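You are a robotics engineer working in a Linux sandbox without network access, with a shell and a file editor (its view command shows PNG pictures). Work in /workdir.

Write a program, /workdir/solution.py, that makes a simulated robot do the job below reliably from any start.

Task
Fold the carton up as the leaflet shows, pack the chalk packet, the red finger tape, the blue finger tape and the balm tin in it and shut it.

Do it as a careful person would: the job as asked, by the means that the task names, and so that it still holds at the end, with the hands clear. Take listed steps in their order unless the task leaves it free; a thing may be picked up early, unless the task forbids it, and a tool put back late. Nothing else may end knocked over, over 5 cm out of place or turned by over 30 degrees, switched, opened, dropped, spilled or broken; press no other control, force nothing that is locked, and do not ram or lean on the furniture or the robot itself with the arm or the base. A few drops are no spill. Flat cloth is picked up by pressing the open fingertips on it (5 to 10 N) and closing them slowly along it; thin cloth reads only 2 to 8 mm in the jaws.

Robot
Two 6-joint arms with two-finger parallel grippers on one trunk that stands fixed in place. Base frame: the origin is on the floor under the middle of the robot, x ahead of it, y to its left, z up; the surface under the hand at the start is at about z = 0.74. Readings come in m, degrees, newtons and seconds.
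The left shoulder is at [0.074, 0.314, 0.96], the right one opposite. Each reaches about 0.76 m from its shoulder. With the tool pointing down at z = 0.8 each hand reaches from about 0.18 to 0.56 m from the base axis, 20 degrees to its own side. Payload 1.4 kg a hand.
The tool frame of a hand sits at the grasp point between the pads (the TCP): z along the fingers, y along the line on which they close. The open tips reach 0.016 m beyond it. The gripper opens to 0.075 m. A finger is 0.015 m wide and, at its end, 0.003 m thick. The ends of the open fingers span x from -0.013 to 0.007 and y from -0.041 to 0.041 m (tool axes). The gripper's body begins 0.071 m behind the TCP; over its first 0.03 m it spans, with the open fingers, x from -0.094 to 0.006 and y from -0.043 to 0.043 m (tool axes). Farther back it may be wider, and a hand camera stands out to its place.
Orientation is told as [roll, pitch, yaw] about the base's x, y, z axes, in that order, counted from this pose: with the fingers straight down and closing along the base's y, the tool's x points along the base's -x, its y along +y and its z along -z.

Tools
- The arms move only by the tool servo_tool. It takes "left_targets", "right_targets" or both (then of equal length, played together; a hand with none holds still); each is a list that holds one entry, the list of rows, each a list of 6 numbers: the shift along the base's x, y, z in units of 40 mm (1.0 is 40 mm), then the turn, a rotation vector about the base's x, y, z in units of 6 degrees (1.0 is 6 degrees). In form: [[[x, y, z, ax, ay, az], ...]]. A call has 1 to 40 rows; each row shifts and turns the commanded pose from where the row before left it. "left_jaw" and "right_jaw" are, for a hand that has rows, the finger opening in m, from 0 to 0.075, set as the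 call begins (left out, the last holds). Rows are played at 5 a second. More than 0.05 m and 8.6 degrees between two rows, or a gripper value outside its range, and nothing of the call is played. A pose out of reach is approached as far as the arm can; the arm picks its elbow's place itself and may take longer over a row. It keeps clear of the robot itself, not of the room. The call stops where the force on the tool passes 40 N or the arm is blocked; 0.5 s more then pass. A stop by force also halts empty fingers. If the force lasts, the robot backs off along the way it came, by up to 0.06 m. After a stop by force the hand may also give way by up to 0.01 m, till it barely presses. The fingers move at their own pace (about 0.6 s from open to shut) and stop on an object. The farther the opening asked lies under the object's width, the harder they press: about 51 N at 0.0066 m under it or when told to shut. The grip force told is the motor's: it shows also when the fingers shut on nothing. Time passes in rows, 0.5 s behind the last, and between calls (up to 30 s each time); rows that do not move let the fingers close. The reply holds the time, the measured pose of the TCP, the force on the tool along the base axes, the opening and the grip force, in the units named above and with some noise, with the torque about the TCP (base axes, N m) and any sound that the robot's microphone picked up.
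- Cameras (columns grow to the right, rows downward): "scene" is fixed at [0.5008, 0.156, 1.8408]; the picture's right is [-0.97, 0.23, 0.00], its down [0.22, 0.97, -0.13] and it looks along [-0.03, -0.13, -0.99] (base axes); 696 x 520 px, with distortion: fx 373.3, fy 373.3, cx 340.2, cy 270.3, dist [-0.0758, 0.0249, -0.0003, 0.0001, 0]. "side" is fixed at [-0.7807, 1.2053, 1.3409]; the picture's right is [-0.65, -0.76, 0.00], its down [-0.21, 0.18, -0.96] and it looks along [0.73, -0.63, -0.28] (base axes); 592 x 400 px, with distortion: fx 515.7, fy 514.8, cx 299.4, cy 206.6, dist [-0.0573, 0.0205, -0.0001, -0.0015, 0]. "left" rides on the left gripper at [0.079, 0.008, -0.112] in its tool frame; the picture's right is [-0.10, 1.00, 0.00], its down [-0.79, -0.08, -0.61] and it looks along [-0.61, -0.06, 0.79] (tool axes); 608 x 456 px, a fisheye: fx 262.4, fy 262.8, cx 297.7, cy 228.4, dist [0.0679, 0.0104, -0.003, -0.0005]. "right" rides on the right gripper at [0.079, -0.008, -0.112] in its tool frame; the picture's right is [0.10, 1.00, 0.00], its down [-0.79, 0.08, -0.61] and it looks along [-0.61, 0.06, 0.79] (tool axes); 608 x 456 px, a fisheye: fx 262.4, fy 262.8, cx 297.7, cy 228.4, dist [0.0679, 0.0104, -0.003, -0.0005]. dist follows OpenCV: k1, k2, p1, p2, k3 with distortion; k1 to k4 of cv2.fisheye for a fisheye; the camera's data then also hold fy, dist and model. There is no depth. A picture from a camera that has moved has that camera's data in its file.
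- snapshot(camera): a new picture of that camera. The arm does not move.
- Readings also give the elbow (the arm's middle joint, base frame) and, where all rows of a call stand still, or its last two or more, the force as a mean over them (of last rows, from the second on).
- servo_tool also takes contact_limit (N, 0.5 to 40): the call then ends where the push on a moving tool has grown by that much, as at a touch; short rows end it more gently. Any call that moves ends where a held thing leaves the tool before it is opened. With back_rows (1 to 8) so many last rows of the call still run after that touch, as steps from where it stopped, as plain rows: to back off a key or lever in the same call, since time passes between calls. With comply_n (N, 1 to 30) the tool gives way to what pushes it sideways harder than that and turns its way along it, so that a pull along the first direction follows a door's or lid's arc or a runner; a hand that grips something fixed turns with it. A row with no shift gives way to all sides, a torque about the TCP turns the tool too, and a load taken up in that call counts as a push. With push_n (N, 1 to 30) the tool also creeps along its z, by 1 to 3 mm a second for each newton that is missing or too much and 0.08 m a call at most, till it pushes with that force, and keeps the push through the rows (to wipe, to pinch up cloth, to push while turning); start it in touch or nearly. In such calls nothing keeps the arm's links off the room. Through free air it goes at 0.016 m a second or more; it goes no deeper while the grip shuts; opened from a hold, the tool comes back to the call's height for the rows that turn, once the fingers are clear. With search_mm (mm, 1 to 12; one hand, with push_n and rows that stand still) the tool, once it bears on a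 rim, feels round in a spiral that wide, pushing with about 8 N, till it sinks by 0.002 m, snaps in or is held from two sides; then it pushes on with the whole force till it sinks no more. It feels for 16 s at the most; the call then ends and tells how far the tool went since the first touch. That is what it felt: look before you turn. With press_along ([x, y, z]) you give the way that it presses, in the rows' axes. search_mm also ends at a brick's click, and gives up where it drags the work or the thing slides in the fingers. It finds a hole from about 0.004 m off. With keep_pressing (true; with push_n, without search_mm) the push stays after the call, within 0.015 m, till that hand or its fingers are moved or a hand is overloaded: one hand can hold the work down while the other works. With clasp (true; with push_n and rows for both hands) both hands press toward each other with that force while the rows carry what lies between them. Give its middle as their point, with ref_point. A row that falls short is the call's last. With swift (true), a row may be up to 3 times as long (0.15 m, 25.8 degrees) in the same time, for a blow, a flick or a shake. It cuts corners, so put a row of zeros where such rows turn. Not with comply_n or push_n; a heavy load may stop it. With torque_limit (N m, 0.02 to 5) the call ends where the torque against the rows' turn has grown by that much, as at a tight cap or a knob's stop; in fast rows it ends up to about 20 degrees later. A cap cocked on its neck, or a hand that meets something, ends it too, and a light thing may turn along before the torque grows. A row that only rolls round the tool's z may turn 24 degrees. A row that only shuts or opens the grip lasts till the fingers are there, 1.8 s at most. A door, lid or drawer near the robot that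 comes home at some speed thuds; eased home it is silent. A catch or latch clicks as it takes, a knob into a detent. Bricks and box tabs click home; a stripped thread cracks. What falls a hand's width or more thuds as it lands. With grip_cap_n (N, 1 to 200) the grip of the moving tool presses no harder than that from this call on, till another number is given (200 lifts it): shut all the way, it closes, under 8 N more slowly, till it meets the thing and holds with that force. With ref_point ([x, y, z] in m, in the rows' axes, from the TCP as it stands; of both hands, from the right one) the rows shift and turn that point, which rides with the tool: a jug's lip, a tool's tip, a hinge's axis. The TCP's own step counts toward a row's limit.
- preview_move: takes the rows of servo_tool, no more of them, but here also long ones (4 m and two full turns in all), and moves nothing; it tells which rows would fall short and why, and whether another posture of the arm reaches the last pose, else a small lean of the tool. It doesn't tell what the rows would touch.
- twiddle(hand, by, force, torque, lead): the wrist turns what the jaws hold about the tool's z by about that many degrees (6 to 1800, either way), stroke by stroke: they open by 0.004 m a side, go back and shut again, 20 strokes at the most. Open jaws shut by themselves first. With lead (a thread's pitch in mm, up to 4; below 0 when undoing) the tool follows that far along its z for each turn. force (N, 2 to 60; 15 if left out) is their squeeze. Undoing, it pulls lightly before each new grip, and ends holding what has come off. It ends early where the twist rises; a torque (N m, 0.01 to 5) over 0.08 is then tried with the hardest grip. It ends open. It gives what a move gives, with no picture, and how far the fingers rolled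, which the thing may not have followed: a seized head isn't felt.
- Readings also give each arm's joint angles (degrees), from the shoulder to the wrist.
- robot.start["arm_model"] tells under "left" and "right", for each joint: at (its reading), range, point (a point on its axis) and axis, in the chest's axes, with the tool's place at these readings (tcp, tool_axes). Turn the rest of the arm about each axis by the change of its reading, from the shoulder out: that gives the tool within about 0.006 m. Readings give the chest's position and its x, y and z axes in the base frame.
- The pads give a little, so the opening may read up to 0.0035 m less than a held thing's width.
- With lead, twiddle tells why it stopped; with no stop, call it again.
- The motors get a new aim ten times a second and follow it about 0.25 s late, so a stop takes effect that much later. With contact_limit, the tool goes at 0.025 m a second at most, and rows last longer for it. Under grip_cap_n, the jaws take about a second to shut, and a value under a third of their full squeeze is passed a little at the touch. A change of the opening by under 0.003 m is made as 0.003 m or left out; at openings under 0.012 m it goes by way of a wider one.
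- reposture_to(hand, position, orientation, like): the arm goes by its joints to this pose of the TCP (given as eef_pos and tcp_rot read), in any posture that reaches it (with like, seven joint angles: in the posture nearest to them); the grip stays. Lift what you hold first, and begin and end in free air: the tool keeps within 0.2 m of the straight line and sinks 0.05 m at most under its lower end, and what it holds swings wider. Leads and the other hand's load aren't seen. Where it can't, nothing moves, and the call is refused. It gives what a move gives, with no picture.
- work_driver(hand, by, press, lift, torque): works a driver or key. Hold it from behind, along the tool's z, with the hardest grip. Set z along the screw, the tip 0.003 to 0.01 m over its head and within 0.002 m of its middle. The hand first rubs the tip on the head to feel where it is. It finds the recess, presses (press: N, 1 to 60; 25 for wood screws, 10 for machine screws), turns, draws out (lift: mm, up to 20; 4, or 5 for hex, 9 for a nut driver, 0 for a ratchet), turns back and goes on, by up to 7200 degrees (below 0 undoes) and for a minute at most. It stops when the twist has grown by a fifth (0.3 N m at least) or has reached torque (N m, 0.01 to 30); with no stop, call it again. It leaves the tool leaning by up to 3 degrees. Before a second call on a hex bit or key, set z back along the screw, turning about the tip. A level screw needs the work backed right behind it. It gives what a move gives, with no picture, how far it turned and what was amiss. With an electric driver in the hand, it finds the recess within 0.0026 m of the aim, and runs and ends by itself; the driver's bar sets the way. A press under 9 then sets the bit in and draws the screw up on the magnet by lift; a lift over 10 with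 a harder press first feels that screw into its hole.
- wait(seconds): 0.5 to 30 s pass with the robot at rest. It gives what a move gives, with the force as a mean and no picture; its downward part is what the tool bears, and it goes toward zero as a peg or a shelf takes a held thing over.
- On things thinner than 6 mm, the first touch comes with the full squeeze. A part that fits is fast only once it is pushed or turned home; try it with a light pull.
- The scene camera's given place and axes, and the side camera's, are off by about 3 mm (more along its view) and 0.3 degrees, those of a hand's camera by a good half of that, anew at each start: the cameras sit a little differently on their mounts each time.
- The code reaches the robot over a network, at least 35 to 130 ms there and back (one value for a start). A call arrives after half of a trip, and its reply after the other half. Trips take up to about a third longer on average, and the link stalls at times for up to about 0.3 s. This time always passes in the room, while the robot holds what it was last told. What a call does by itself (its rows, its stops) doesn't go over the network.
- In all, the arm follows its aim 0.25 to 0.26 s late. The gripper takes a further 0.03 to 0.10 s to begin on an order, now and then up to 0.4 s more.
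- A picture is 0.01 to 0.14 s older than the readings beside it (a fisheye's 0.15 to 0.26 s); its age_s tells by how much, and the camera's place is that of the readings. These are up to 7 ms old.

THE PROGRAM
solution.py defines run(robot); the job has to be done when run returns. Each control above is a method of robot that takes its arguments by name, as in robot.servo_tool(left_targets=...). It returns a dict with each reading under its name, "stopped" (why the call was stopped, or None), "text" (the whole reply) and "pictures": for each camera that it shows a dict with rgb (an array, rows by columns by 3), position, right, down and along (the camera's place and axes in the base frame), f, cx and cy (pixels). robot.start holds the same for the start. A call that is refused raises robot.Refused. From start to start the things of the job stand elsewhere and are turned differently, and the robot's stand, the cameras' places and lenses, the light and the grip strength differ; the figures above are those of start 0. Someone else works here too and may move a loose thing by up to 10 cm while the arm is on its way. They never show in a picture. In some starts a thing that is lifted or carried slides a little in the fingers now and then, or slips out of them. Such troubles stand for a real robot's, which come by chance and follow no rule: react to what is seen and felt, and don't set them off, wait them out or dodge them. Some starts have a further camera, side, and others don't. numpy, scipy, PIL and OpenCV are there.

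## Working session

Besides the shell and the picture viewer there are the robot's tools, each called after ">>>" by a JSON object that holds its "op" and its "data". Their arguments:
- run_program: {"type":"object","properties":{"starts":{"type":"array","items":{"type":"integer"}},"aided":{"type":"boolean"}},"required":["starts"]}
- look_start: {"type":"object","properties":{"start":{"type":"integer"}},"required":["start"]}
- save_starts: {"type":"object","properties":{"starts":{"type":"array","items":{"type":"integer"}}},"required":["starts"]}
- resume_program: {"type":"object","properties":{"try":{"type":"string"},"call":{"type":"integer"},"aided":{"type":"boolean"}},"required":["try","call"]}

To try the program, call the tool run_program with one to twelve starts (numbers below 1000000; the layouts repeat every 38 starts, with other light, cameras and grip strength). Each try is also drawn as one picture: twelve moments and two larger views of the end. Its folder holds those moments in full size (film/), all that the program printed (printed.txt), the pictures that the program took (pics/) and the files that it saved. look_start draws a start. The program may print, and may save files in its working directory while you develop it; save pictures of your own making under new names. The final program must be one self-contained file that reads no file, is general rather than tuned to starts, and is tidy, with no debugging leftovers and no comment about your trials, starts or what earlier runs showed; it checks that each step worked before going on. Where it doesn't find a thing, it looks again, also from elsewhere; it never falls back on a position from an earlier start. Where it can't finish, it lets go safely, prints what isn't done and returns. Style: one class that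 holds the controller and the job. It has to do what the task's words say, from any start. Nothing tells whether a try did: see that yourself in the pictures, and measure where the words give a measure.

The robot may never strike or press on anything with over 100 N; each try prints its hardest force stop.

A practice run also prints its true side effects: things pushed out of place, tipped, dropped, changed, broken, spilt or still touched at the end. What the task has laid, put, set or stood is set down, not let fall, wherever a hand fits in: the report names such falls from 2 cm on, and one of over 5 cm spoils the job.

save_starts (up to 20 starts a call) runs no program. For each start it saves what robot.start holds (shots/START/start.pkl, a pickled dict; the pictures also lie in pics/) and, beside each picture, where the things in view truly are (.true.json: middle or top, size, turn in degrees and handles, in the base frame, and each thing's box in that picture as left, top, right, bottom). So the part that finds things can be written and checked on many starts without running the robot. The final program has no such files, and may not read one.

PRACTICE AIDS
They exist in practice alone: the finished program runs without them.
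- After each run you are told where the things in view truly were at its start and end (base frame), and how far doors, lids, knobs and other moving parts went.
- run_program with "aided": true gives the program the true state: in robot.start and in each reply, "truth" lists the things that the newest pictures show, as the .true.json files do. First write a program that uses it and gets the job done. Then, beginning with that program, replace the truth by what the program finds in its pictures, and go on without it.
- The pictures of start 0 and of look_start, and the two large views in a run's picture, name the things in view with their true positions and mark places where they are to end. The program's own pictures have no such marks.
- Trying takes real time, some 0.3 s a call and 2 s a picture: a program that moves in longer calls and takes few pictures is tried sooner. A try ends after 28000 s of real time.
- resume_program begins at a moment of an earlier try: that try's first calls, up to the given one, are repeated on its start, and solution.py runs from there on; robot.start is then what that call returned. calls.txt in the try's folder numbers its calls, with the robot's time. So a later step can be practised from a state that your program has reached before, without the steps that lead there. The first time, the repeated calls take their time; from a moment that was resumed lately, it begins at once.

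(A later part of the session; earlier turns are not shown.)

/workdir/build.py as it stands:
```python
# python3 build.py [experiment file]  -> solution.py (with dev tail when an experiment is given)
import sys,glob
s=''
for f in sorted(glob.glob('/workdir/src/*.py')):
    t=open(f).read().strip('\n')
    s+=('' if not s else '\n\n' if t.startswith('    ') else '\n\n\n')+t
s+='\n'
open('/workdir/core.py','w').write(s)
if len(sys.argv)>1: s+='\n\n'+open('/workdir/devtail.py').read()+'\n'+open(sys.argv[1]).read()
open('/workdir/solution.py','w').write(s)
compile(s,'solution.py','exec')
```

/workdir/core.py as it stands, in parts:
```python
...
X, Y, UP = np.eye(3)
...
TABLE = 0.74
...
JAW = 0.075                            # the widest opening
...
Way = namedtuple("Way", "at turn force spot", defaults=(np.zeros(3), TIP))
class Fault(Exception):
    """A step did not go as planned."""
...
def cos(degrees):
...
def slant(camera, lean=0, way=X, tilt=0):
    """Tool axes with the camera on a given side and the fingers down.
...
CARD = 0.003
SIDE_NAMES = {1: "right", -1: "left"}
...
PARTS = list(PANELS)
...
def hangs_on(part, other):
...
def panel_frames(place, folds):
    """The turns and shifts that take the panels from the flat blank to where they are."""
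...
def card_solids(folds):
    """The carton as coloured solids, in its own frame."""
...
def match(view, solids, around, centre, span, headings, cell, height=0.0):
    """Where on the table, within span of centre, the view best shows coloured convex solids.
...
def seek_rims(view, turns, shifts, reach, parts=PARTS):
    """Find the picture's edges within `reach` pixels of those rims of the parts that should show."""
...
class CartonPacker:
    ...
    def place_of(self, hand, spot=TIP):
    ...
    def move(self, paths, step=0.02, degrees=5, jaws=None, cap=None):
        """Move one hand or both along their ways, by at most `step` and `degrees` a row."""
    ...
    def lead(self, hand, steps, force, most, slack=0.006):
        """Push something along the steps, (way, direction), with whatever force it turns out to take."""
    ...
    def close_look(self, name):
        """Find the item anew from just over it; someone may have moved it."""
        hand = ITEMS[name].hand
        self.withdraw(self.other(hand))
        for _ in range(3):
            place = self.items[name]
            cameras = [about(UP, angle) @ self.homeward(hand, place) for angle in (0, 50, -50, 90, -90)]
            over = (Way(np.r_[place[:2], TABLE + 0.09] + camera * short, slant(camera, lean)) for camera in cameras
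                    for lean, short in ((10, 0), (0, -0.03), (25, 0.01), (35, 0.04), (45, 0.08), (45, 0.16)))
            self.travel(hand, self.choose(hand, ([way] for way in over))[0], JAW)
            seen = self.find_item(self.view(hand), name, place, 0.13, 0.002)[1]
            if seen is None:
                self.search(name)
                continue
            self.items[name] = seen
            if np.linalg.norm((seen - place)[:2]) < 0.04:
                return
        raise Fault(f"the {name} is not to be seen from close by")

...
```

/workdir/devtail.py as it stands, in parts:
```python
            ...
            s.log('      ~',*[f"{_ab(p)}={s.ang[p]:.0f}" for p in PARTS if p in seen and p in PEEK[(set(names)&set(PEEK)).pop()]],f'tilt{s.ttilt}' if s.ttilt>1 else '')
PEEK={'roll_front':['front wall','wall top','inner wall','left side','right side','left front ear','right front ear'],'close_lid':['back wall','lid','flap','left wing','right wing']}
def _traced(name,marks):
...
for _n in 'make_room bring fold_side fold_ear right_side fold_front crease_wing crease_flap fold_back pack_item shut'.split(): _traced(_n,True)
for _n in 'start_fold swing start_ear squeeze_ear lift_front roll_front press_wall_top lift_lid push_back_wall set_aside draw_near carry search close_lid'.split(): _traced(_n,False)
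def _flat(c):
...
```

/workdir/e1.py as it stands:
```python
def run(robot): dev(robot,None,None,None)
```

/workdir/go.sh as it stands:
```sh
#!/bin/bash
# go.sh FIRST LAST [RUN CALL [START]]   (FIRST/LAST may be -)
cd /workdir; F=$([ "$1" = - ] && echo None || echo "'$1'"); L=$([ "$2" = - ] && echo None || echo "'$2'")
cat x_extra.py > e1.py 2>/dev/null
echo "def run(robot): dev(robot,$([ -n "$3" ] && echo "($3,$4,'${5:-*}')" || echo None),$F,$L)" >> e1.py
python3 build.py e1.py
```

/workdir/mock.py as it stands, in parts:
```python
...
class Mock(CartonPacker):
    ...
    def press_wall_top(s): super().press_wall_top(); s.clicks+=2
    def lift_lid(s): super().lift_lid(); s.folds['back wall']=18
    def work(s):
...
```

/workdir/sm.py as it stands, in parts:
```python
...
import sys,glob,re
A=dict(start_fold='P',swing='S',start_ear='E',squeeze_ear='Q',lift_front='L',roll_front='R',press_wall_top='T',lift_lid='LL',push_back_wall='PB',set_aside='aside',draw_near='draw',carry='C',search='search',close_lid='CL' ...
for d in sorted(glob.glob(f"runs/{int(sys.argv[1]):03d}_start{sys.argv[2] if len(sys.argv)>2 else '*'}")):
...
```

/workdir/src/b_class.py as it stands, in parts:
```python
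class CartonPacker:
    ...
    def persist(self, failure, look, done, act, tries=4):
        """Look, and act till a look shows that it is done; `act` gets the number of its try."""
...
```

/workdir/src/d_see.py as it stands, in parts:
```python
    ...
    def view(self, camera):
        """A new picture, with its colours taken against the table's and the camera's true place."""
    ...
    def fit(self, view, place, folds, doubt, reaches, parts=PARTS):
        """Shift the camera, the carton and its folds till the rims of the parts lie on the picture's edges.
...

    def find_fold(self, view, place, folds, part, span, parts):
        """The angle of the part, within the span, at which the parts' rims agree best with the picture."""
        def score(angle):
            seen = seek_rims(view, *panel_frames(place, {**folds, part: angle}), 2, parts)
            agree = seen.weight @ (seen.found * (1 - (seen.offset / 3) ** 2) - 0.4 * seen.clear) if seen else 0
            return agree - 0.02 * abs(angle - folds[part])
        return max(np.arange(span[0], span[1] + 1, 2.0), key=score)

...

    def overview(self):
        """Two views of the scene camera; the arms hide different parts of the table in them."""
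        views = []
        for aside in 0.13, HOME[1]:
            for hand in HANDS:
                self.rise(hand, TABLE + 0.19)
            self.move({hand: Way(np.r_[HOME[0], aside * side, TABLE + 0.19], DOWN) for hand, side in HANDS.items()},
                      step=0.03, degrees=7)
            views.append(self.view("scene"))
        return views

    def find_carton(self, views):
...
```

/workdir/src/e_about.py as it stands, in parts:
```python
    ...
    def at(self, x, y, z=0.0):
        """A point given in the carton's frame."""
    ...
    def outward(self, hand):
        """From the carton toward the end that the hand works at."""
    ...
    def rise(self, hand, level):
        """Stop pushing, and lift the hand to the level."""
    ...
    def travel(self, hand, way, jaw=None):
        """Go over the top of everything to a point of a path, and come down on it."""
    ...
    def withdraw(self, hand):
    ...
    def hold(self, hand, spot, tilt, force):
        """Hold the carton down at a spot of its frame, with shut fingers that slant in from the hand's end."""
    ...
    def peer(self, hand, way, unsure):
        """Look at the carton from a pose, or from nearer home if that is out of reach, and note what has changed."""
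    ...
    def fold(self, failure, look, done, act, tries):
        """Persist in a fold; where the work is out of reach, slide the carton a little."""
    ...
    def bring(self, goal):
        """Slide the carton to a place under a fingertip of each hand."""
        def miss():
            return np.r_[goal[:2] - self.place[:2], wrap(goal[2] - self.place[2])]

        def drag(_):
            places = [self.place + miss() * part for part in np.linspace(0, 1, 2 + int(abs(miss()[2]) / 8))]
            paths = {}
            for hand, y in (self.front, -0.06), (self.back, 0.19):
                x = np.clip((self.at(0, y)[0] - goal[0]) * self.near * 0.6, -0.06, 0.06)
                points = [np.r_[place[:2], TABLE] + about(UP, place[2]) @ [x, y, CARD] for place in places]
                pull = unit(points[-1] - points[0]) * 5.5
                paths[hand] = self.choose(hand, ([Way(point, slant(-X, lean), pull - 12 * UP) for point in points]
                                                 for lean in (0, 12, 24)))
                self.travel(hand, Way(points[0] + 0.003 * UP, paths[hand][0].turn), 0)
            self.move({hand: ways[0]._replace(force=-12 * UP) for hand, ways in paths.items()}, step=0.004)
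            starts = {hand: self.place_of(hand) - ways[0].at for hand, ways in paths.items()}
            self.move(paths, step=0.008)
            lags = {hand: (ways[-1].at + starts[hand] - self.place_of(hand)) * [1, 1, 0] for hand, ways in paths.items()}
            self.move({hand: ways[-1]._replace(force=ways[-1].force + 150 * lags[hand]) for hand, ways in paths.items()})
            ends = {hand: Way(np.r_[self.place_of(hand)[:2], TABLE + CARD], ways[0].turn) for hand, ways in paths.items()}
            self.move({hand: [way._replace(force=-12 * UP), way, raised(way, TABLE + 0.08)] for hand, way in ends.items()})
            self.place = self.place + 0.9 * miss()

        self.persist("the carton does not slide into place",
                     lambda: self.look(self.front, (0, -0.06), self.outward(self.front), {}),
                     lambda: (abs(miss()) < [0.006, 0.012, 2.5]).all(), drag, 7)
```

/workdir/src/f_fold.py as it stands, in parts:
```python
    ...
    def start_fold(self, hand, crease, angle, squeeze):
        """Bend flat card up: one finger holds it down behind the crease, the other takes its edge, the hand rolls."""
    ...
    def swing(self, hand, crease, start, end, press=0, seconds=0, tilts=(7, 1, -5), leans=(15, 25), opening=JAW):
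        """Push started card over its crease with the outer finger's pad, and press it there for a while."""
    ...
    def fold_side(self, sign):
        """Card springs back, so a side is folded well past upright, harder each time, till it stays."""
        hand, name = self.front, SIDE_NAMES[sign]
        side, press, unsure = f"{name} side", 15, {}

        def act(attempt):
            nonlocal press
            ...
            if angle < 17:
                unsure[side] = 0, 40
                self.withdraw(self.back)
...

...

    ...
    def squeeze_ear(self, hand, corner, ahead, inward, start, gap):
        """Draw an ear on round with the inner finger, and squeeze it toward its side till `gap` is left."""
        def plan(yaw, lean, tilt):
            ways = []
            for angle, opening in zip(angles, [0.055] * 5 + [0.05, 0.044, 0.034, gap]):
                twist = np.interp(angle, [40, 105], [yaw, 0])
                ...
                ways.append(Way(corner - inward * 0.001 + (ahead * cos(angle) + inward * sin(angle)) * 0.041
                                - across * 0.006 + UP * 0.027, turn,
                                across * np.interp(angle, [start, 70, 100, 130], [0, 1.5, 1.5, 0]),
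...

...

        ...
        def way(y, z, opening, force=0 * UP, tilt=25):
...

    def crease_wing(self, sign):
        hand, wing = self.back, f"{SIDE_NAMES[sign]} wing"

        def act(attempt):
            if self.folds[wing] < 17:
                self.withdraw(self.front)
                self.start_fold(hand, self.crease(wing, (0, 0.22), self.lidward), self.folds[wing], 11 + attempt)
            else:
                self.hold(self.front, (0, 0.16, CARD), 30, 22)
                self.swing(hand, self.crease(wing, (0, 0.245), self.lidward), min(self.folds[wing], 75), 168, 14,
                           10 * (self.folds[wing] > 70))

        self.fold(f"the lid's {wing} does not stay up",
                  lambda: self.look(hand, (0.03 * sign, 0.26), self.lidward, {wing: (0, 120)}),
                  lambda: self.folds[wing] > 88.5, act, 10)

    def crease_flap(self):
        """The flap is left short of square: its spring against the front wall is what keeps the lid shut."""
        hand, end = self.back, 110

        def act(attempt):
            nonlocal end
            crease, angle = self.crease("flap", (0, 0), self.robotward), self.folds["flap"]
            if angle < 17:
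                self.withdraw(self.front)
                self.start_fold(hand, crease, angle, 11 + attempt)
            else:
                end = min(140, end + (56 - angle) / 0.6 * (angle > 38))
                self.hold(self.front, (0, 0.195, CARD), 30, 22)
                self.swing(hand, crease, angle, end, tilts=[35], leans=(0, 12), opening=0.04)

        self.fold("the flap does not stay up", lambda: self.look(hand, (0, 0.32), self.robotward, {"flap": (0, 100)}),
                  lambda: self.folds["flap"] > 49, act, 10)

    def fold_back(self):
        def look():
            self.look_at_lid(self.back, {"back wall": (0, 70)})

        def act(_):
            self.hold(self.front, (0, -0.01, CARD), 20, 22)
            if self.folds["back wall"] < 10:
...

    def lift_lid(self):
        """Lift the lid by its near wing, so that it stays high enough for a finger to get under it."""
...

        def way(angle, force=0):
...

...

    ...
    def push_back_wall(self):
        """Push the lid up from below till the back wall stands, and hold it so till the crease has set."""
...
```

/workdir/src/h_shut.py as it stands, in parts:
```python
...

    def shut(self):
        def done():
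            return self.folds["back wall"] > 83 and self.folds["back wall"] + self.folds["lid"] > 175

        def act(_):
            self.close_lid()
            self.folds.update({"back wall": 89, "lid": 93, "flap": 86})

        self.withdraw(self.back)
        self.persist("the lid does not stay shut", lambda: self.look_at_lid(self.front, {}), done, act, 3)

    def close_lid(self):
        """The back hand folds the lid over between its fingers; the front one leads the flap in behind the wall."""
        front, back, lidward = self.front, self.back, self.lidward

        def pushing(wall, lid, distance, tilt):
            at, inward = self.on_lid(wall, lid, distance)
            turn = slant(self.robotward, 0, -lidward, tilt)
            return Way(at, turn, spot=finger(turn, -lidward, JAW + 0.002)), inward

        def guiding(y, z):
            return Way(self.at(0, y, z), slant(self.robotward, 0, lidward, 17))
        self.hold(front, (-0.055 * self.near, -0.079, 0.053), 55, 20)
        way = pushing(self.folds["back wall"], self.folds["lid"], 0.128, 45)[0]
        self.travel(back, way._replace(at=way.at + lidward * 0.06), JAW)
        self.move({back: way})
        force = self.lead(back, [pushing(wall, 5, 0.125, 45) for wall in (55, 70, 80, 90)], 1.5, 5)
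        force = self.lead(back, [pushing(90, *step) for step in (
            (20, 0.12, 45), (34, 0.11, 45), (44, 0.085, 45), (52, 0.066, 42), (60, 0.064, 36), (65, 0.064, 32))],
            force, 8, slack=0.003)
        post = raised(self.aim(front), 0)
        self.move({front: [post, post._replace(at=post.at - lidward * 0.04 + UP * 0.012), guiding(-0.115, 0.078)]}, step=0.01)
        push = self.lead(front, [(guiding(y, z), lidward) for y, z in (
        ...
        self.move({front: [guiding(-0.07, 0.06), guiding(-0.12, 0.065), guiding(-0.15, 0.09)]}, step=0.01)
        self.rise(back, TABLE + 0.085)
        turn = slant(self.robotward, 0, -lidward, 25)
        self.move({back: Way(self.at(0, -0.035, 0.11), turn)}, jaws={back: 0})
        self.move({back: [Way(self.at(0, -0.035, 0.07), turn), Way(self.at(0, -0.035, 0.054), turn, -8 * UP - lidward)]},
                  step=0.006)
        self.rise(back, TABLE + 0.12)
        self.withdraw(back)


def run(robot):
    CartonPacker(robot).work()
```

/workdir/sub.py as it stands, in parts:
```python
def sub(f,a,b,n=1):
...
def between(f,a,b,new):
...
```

```bash
cd /workdir && cat > e.py <<'E'
from sub import *
# joint search
between('d_see.py',"    def find_fold(","    def overview(",'''    def find_folds(self, view, place, folds, spans, parts):
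        """The folds, within their spans, at which the parts' rims agree best with the picture."""
        def score(trial):
            seen = seek_rims(view, *panel_frames(place, trial), coarse, parts)
            agree = seen.weight @ (seen.found * (1 - (seen.offset / (coarse + 1)) ** 2) - 0.4 * seen.clear) if seen else 0
            return agree - 0.02 * sum(abs(trial[part] - folds[part]) for part in spans)

        coarse = 2.0 * len(spans)
        grid = product(*(np.arange(low, high + 1, coarse) for low, high in spans.values()))
        return max(({**folds, **dict(zip(spans, angles))} for angles in grid), key=score)

    def note(self, view, unsure):
        """Take the carton's place and folds from a hand's view; `unsure` gives spans for folds that have changed."""
        def carried(roots):
            return [part for part in PARTS if any(hangs_on(part, root) for root in roots)]

        # Two folds in a row are sought together; otherwise each by itself, from the base outward.
        searches = [unsure] if len(unsure) == 2 else [{part: span} for part, span in unsure.items()]
        sure = [part for part in PARTS if part not in carried(unsure)]
        camera = view.eye, view.axes
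        for wide in False, True:
            place = self.place
            if wide:
                place = match(view, card_solids(self.folds), "table", place, 0.12,
                              place[2] + np.arange(-30, 31, 3), 0.004)[1]
            view.eye, view.axes = camera
            place, folds, _ = self.fit(view, place, self.folds, [0.001, 0.2, 0.015, 4, 2], (16, 10, 6, 3), sure)
            for number, spans in enumerate(searches):
                later = carried([part for others in searches[number + 1:] for part in others])
                folds = self.find_folds(view, place, folds, spans, [part for part in carried(spans) if part not in later])
            view.eye, view.axes = camera
            place, folds, good = self.fit(view, place, folds, [0.001, 0.2, 0.005, 1, 4], (6, 4, 3, 2))
            if good:
                self.place, self.folds = place, folds
                return
        self.place = self.find_carton(self.overview())
        raise Fault("the carton does not look as expected")

''')
# bring
between('e_about.py',"        def drag(_):","            places =",'''        def there():
            return (abs(miss()) < np.multiply([0.006, 0.012, 2.5], 1 + max(0, drags - 2) / 2)).all()

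        def drag(_):
            nonlocal drags
            drags += 1
''')
between('e_about.py',"            lags = {hand","            ends = {hand",'''            for _ in range(3):
                lags = {hand: (ways[-1].at + starts[hand] - self.place_of(hand)) * [1, 1, 0] for hand, ways in paths.items()}
                if max(map(np.linalg.norm, lags.values())) > 0.004:
                    self.move({hand: ways[-1]._replace(force=self.arms[hand].force + 170 * lags[hand].clip(-0.015, 0.015))
                               for hand, ways in paths.items()})
''')
between('e_about.py','''        self.persist("the carton does not slide''',None,'''        drags = 0
        self.persist("the carton does not slide into place",
                     lambda: self.look(self.front, (0, -0.06), self.outward(self.front), {}), there, drag, 8)
''')
sub('f_fold.py','f"{name} side", 15, {}','f"{name} side", 12 if sign == self.near else 14.5, {}')
sub('f_fold.py',"unsure[side] = 0, 40","unsure[side] = 0, angle + 40")
sub('f_fold.py',"- across * 0.006 + UP * 0.027, turn,","- across * 0.006 + UP * np.interp(angle, [start, 100], [0.015, 0.028]), turn,")
sub('f_fold.py','"""Draw an ear on round with the inner finger, and squeeze it toward its side till `gap` is left."""','''"""Draw an ear on round with the inner finger, and squeeze it toward its side till `gap` is left.

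        The finger rises on the way, which keeps the ear's lower corner from digging in.
        """''')
between('f_fold.py',"    def crease_wing(","    def lift_lid(",'''    def crease_wing(self, sign):
        hand, wing, unsure = self.back, f"{SIDE_NAMES[sign]} wing", {}

        def act(attempt):
            angle = self.folds[wing]
            if angle < 17:
                unsure[wing] = 0, angle + 45
                self.withdraw(self.front)
                self.start_fold(hand, self.crease(wing, (0, 0.22), self.lidward), angle, 11 + attempt)
            else:
                unsure[wing] = 10, 110
                self.hold(self.front, (0, 0.16, CARD), 30, 22)
                self.swing(hand, self.crease(wing, (0, 0.245), self.lidward), min(angle, 75), 168, 14, 10 * (angle > 70))

        self.fold(f"the lid's {wing} does not stay up", lambda: self.look(hand, (0.05 * sign, 0.27), self.lidward, unsure, 22),
                  lambda: self.folds[wing] > 88.5, act, 10)

    def crease_flap(self):
        """The flap is left short of square: its spring against the front wall is what keeps the lid shut."""
        hand, end, unsure = self.back, 112, {}

        def act(attempt):
            nonlocal end
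            crease, angle = self.crease("flap", (0, 0), self.robotward), self.folds["flap"]
            if angle < 17:
                unsure["flap"] = 0, angle + 40
                self.withdraw(self.front)
                self.start_fold(hand, crease, angle, 11 + attempt)
            else:
                unsure["flap"] = 10, 90
                end = min(140, end + (56 - angle) / 0.6 * (angle > 38))
                self.hold(self.front, (0, 0.195, CARD), 30, 22)
                self.swing(hand, crease, angle, end, tilts=[35], leans=(0, 12), opening=0.04)

        self.fold("the flap does not stay up", lambda: self.look(hand, (0.05 * self.near, 0.3), self.robotward, unsure),
                  lambda: self.folds["flap"] > 49, act, 10)

    def fold_back(self):
        unsure = {}

        def act(_):
            self.hold(self.front, (0, -0.01, CARD), 20, 22)
            if self.folds["back wall"] < 10:
                unsure["back wall"] = 0, 30
                self.lift_lid()
            else:
                unsure["back wall"] = 6, 60
                self.push_back_wall()

        turn = slant(self.robotward, 0, -self.lidward, 20)
        self.persist("the back wall does not come up",
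                     lambda: self.peer(self.back, Way(self.at(0.07 * self.near, 0.3, 0.17), turn), unsure),
                     lambda: self.folds["back wall"] > 28, act, 6)

''')
between('h_shut.py',"    def shut(self","    def close_lid(",'''    def shut(self):
        unsure = {}

        def look():
            self.withdraw(self.back)
            turn = slant(self.robotward, 5, self.lidward, 35)
            self.peer(self.front, Way(self.at(0.05 * self.near, -0.1, 0.13), turn), unsure)

        def closed():
            return self.folds["back wall"] + self.folds["lid"]

        def act(_):
            unsure.update({"back wall": (32, 92), "lid": (0, 96)})
            if closed() < 158:
                self.close_lid()
            self.press_lid()
            self.folds.update({"back wall": 88, "lid": 94})

        self.persist("the lid does not stay shut", look, lambda: closed() > 176, act, 5)

''')
between('h_shut.py',"        way = pushing(self.folds","        post = raised",'''        way = pushing(self.folds["back wall"], self.folds["lid"], 0.128, 45)[0]
        self.travel(back, way._replace(at=way.at + lidward * 0.06), JAW)
        self.move({back: way})
        done = self.folds["back wall"] + self.folds["lid"]
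        force = self.lead(back, [pushing(wall, 5, 0.125, 45) for wall in (55, 70, 80, 90) if wall > done], 1.5, 5)
        force = self.lead(back, [pushing(90, *step) for step in (
            (20, 0.12, 45), (34, 0.11, 45), (44, 0.085, 45), (52, 0.066, 42), (60, 0.064, 36), (65, 0.064, 32))
            if 90 + step[0] > done], force, 8, slack=0.003)
''')
between('h_shut.py',"        self.rise(back, TABLE + 0.085)","def run(",'''        self.rise(back, TABLE + 0.085)
        self.folds.update({"back wall": 88, "lid": 84})

    def press_lid(self):
        """Press the lid home near its front edge."""
        hand, turn = self.back, slant(self.robotward, 0, -self.lidward, 25)
        self.withdraw(self.front)
        self.travel(hand, Way(self.at(0, -0.035, 0.055 + 0.12 * cos(self.folds["lid"] - 4)), turn), 0)
        self.move({hand: Way(self.at(0, -0.035, 0.053), turn, -8 * UP)}, step=0.006)
        self.rise(hand, TABLE + 0.12)


''')
sub('/workdir/devtail.py',"search close_lid'","search close_lid press_lid'")
sub('/workdir/devtail.py',"PEEK={'roll_front':['front wall','wall top','inner wall','left side','right side','left front ear','right front ear'],","PEEK={")
sub('/workdir/sm.py',"close_lid='CL'","close_lid='CL',press_lid='PL'")
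sub('/workdir/mock.py',"    def lift_lid(s)","    def close_lid(s): super().close_lid()\n    def lift_lid(s)")
E
python3 e.py; python3 build.py; export OMP_NUM_THREADS=1 OPENBLAS_NUM_THREADS=1; python3 vt.py "080_*"; SEED=100 ./mk.sh 0 4 11 19 20 25 36 37
```

```text
116 n 119 med 0.7 >4: 16 >8: 9 q [0.54 0.62 0.73]
080:38/p0845le  221,0.78 iw=18/10
080:42/p0651ri  183,0.60 ls=33/24
080:42/p1090ri  205,0.77 iw=22/12
080:42/p1437le  92,0.53 bw=48/-0
080:43/p0513le  196,0.57 rs=31/22
080:43/p0915le  235,0.62 iw=13/4
080:43/p0943le  245,0.59 iw=21/10
080:43/p0966le  221,0.66 iw=23/13
080:43/p1199ri  267,0.71 rw=37/48
4: [e_lid 0.384] [e_lid 0.398] 
19: (draw) (draw) (bal 48) 
20: get_bearings:chest l [0.22 0.5  1.01] 
25: fold_ears:room l [0.51 0.18 0.78] 
```

```bash
cd /workdir && ./go.sh - - && wc -l solution.py src/*.py
```

```text
  1791 solution.py
   124 src/a_head.py
   254 src/a_shape.py
    52 src/b_class.py
   258 src/c_arm.py
   221 src/d_see.py
   153 src/e_about.py
   371 src/f_fold.py
   183 src/g_pack.py
    65 src/h_shut.py
  3472 total
```

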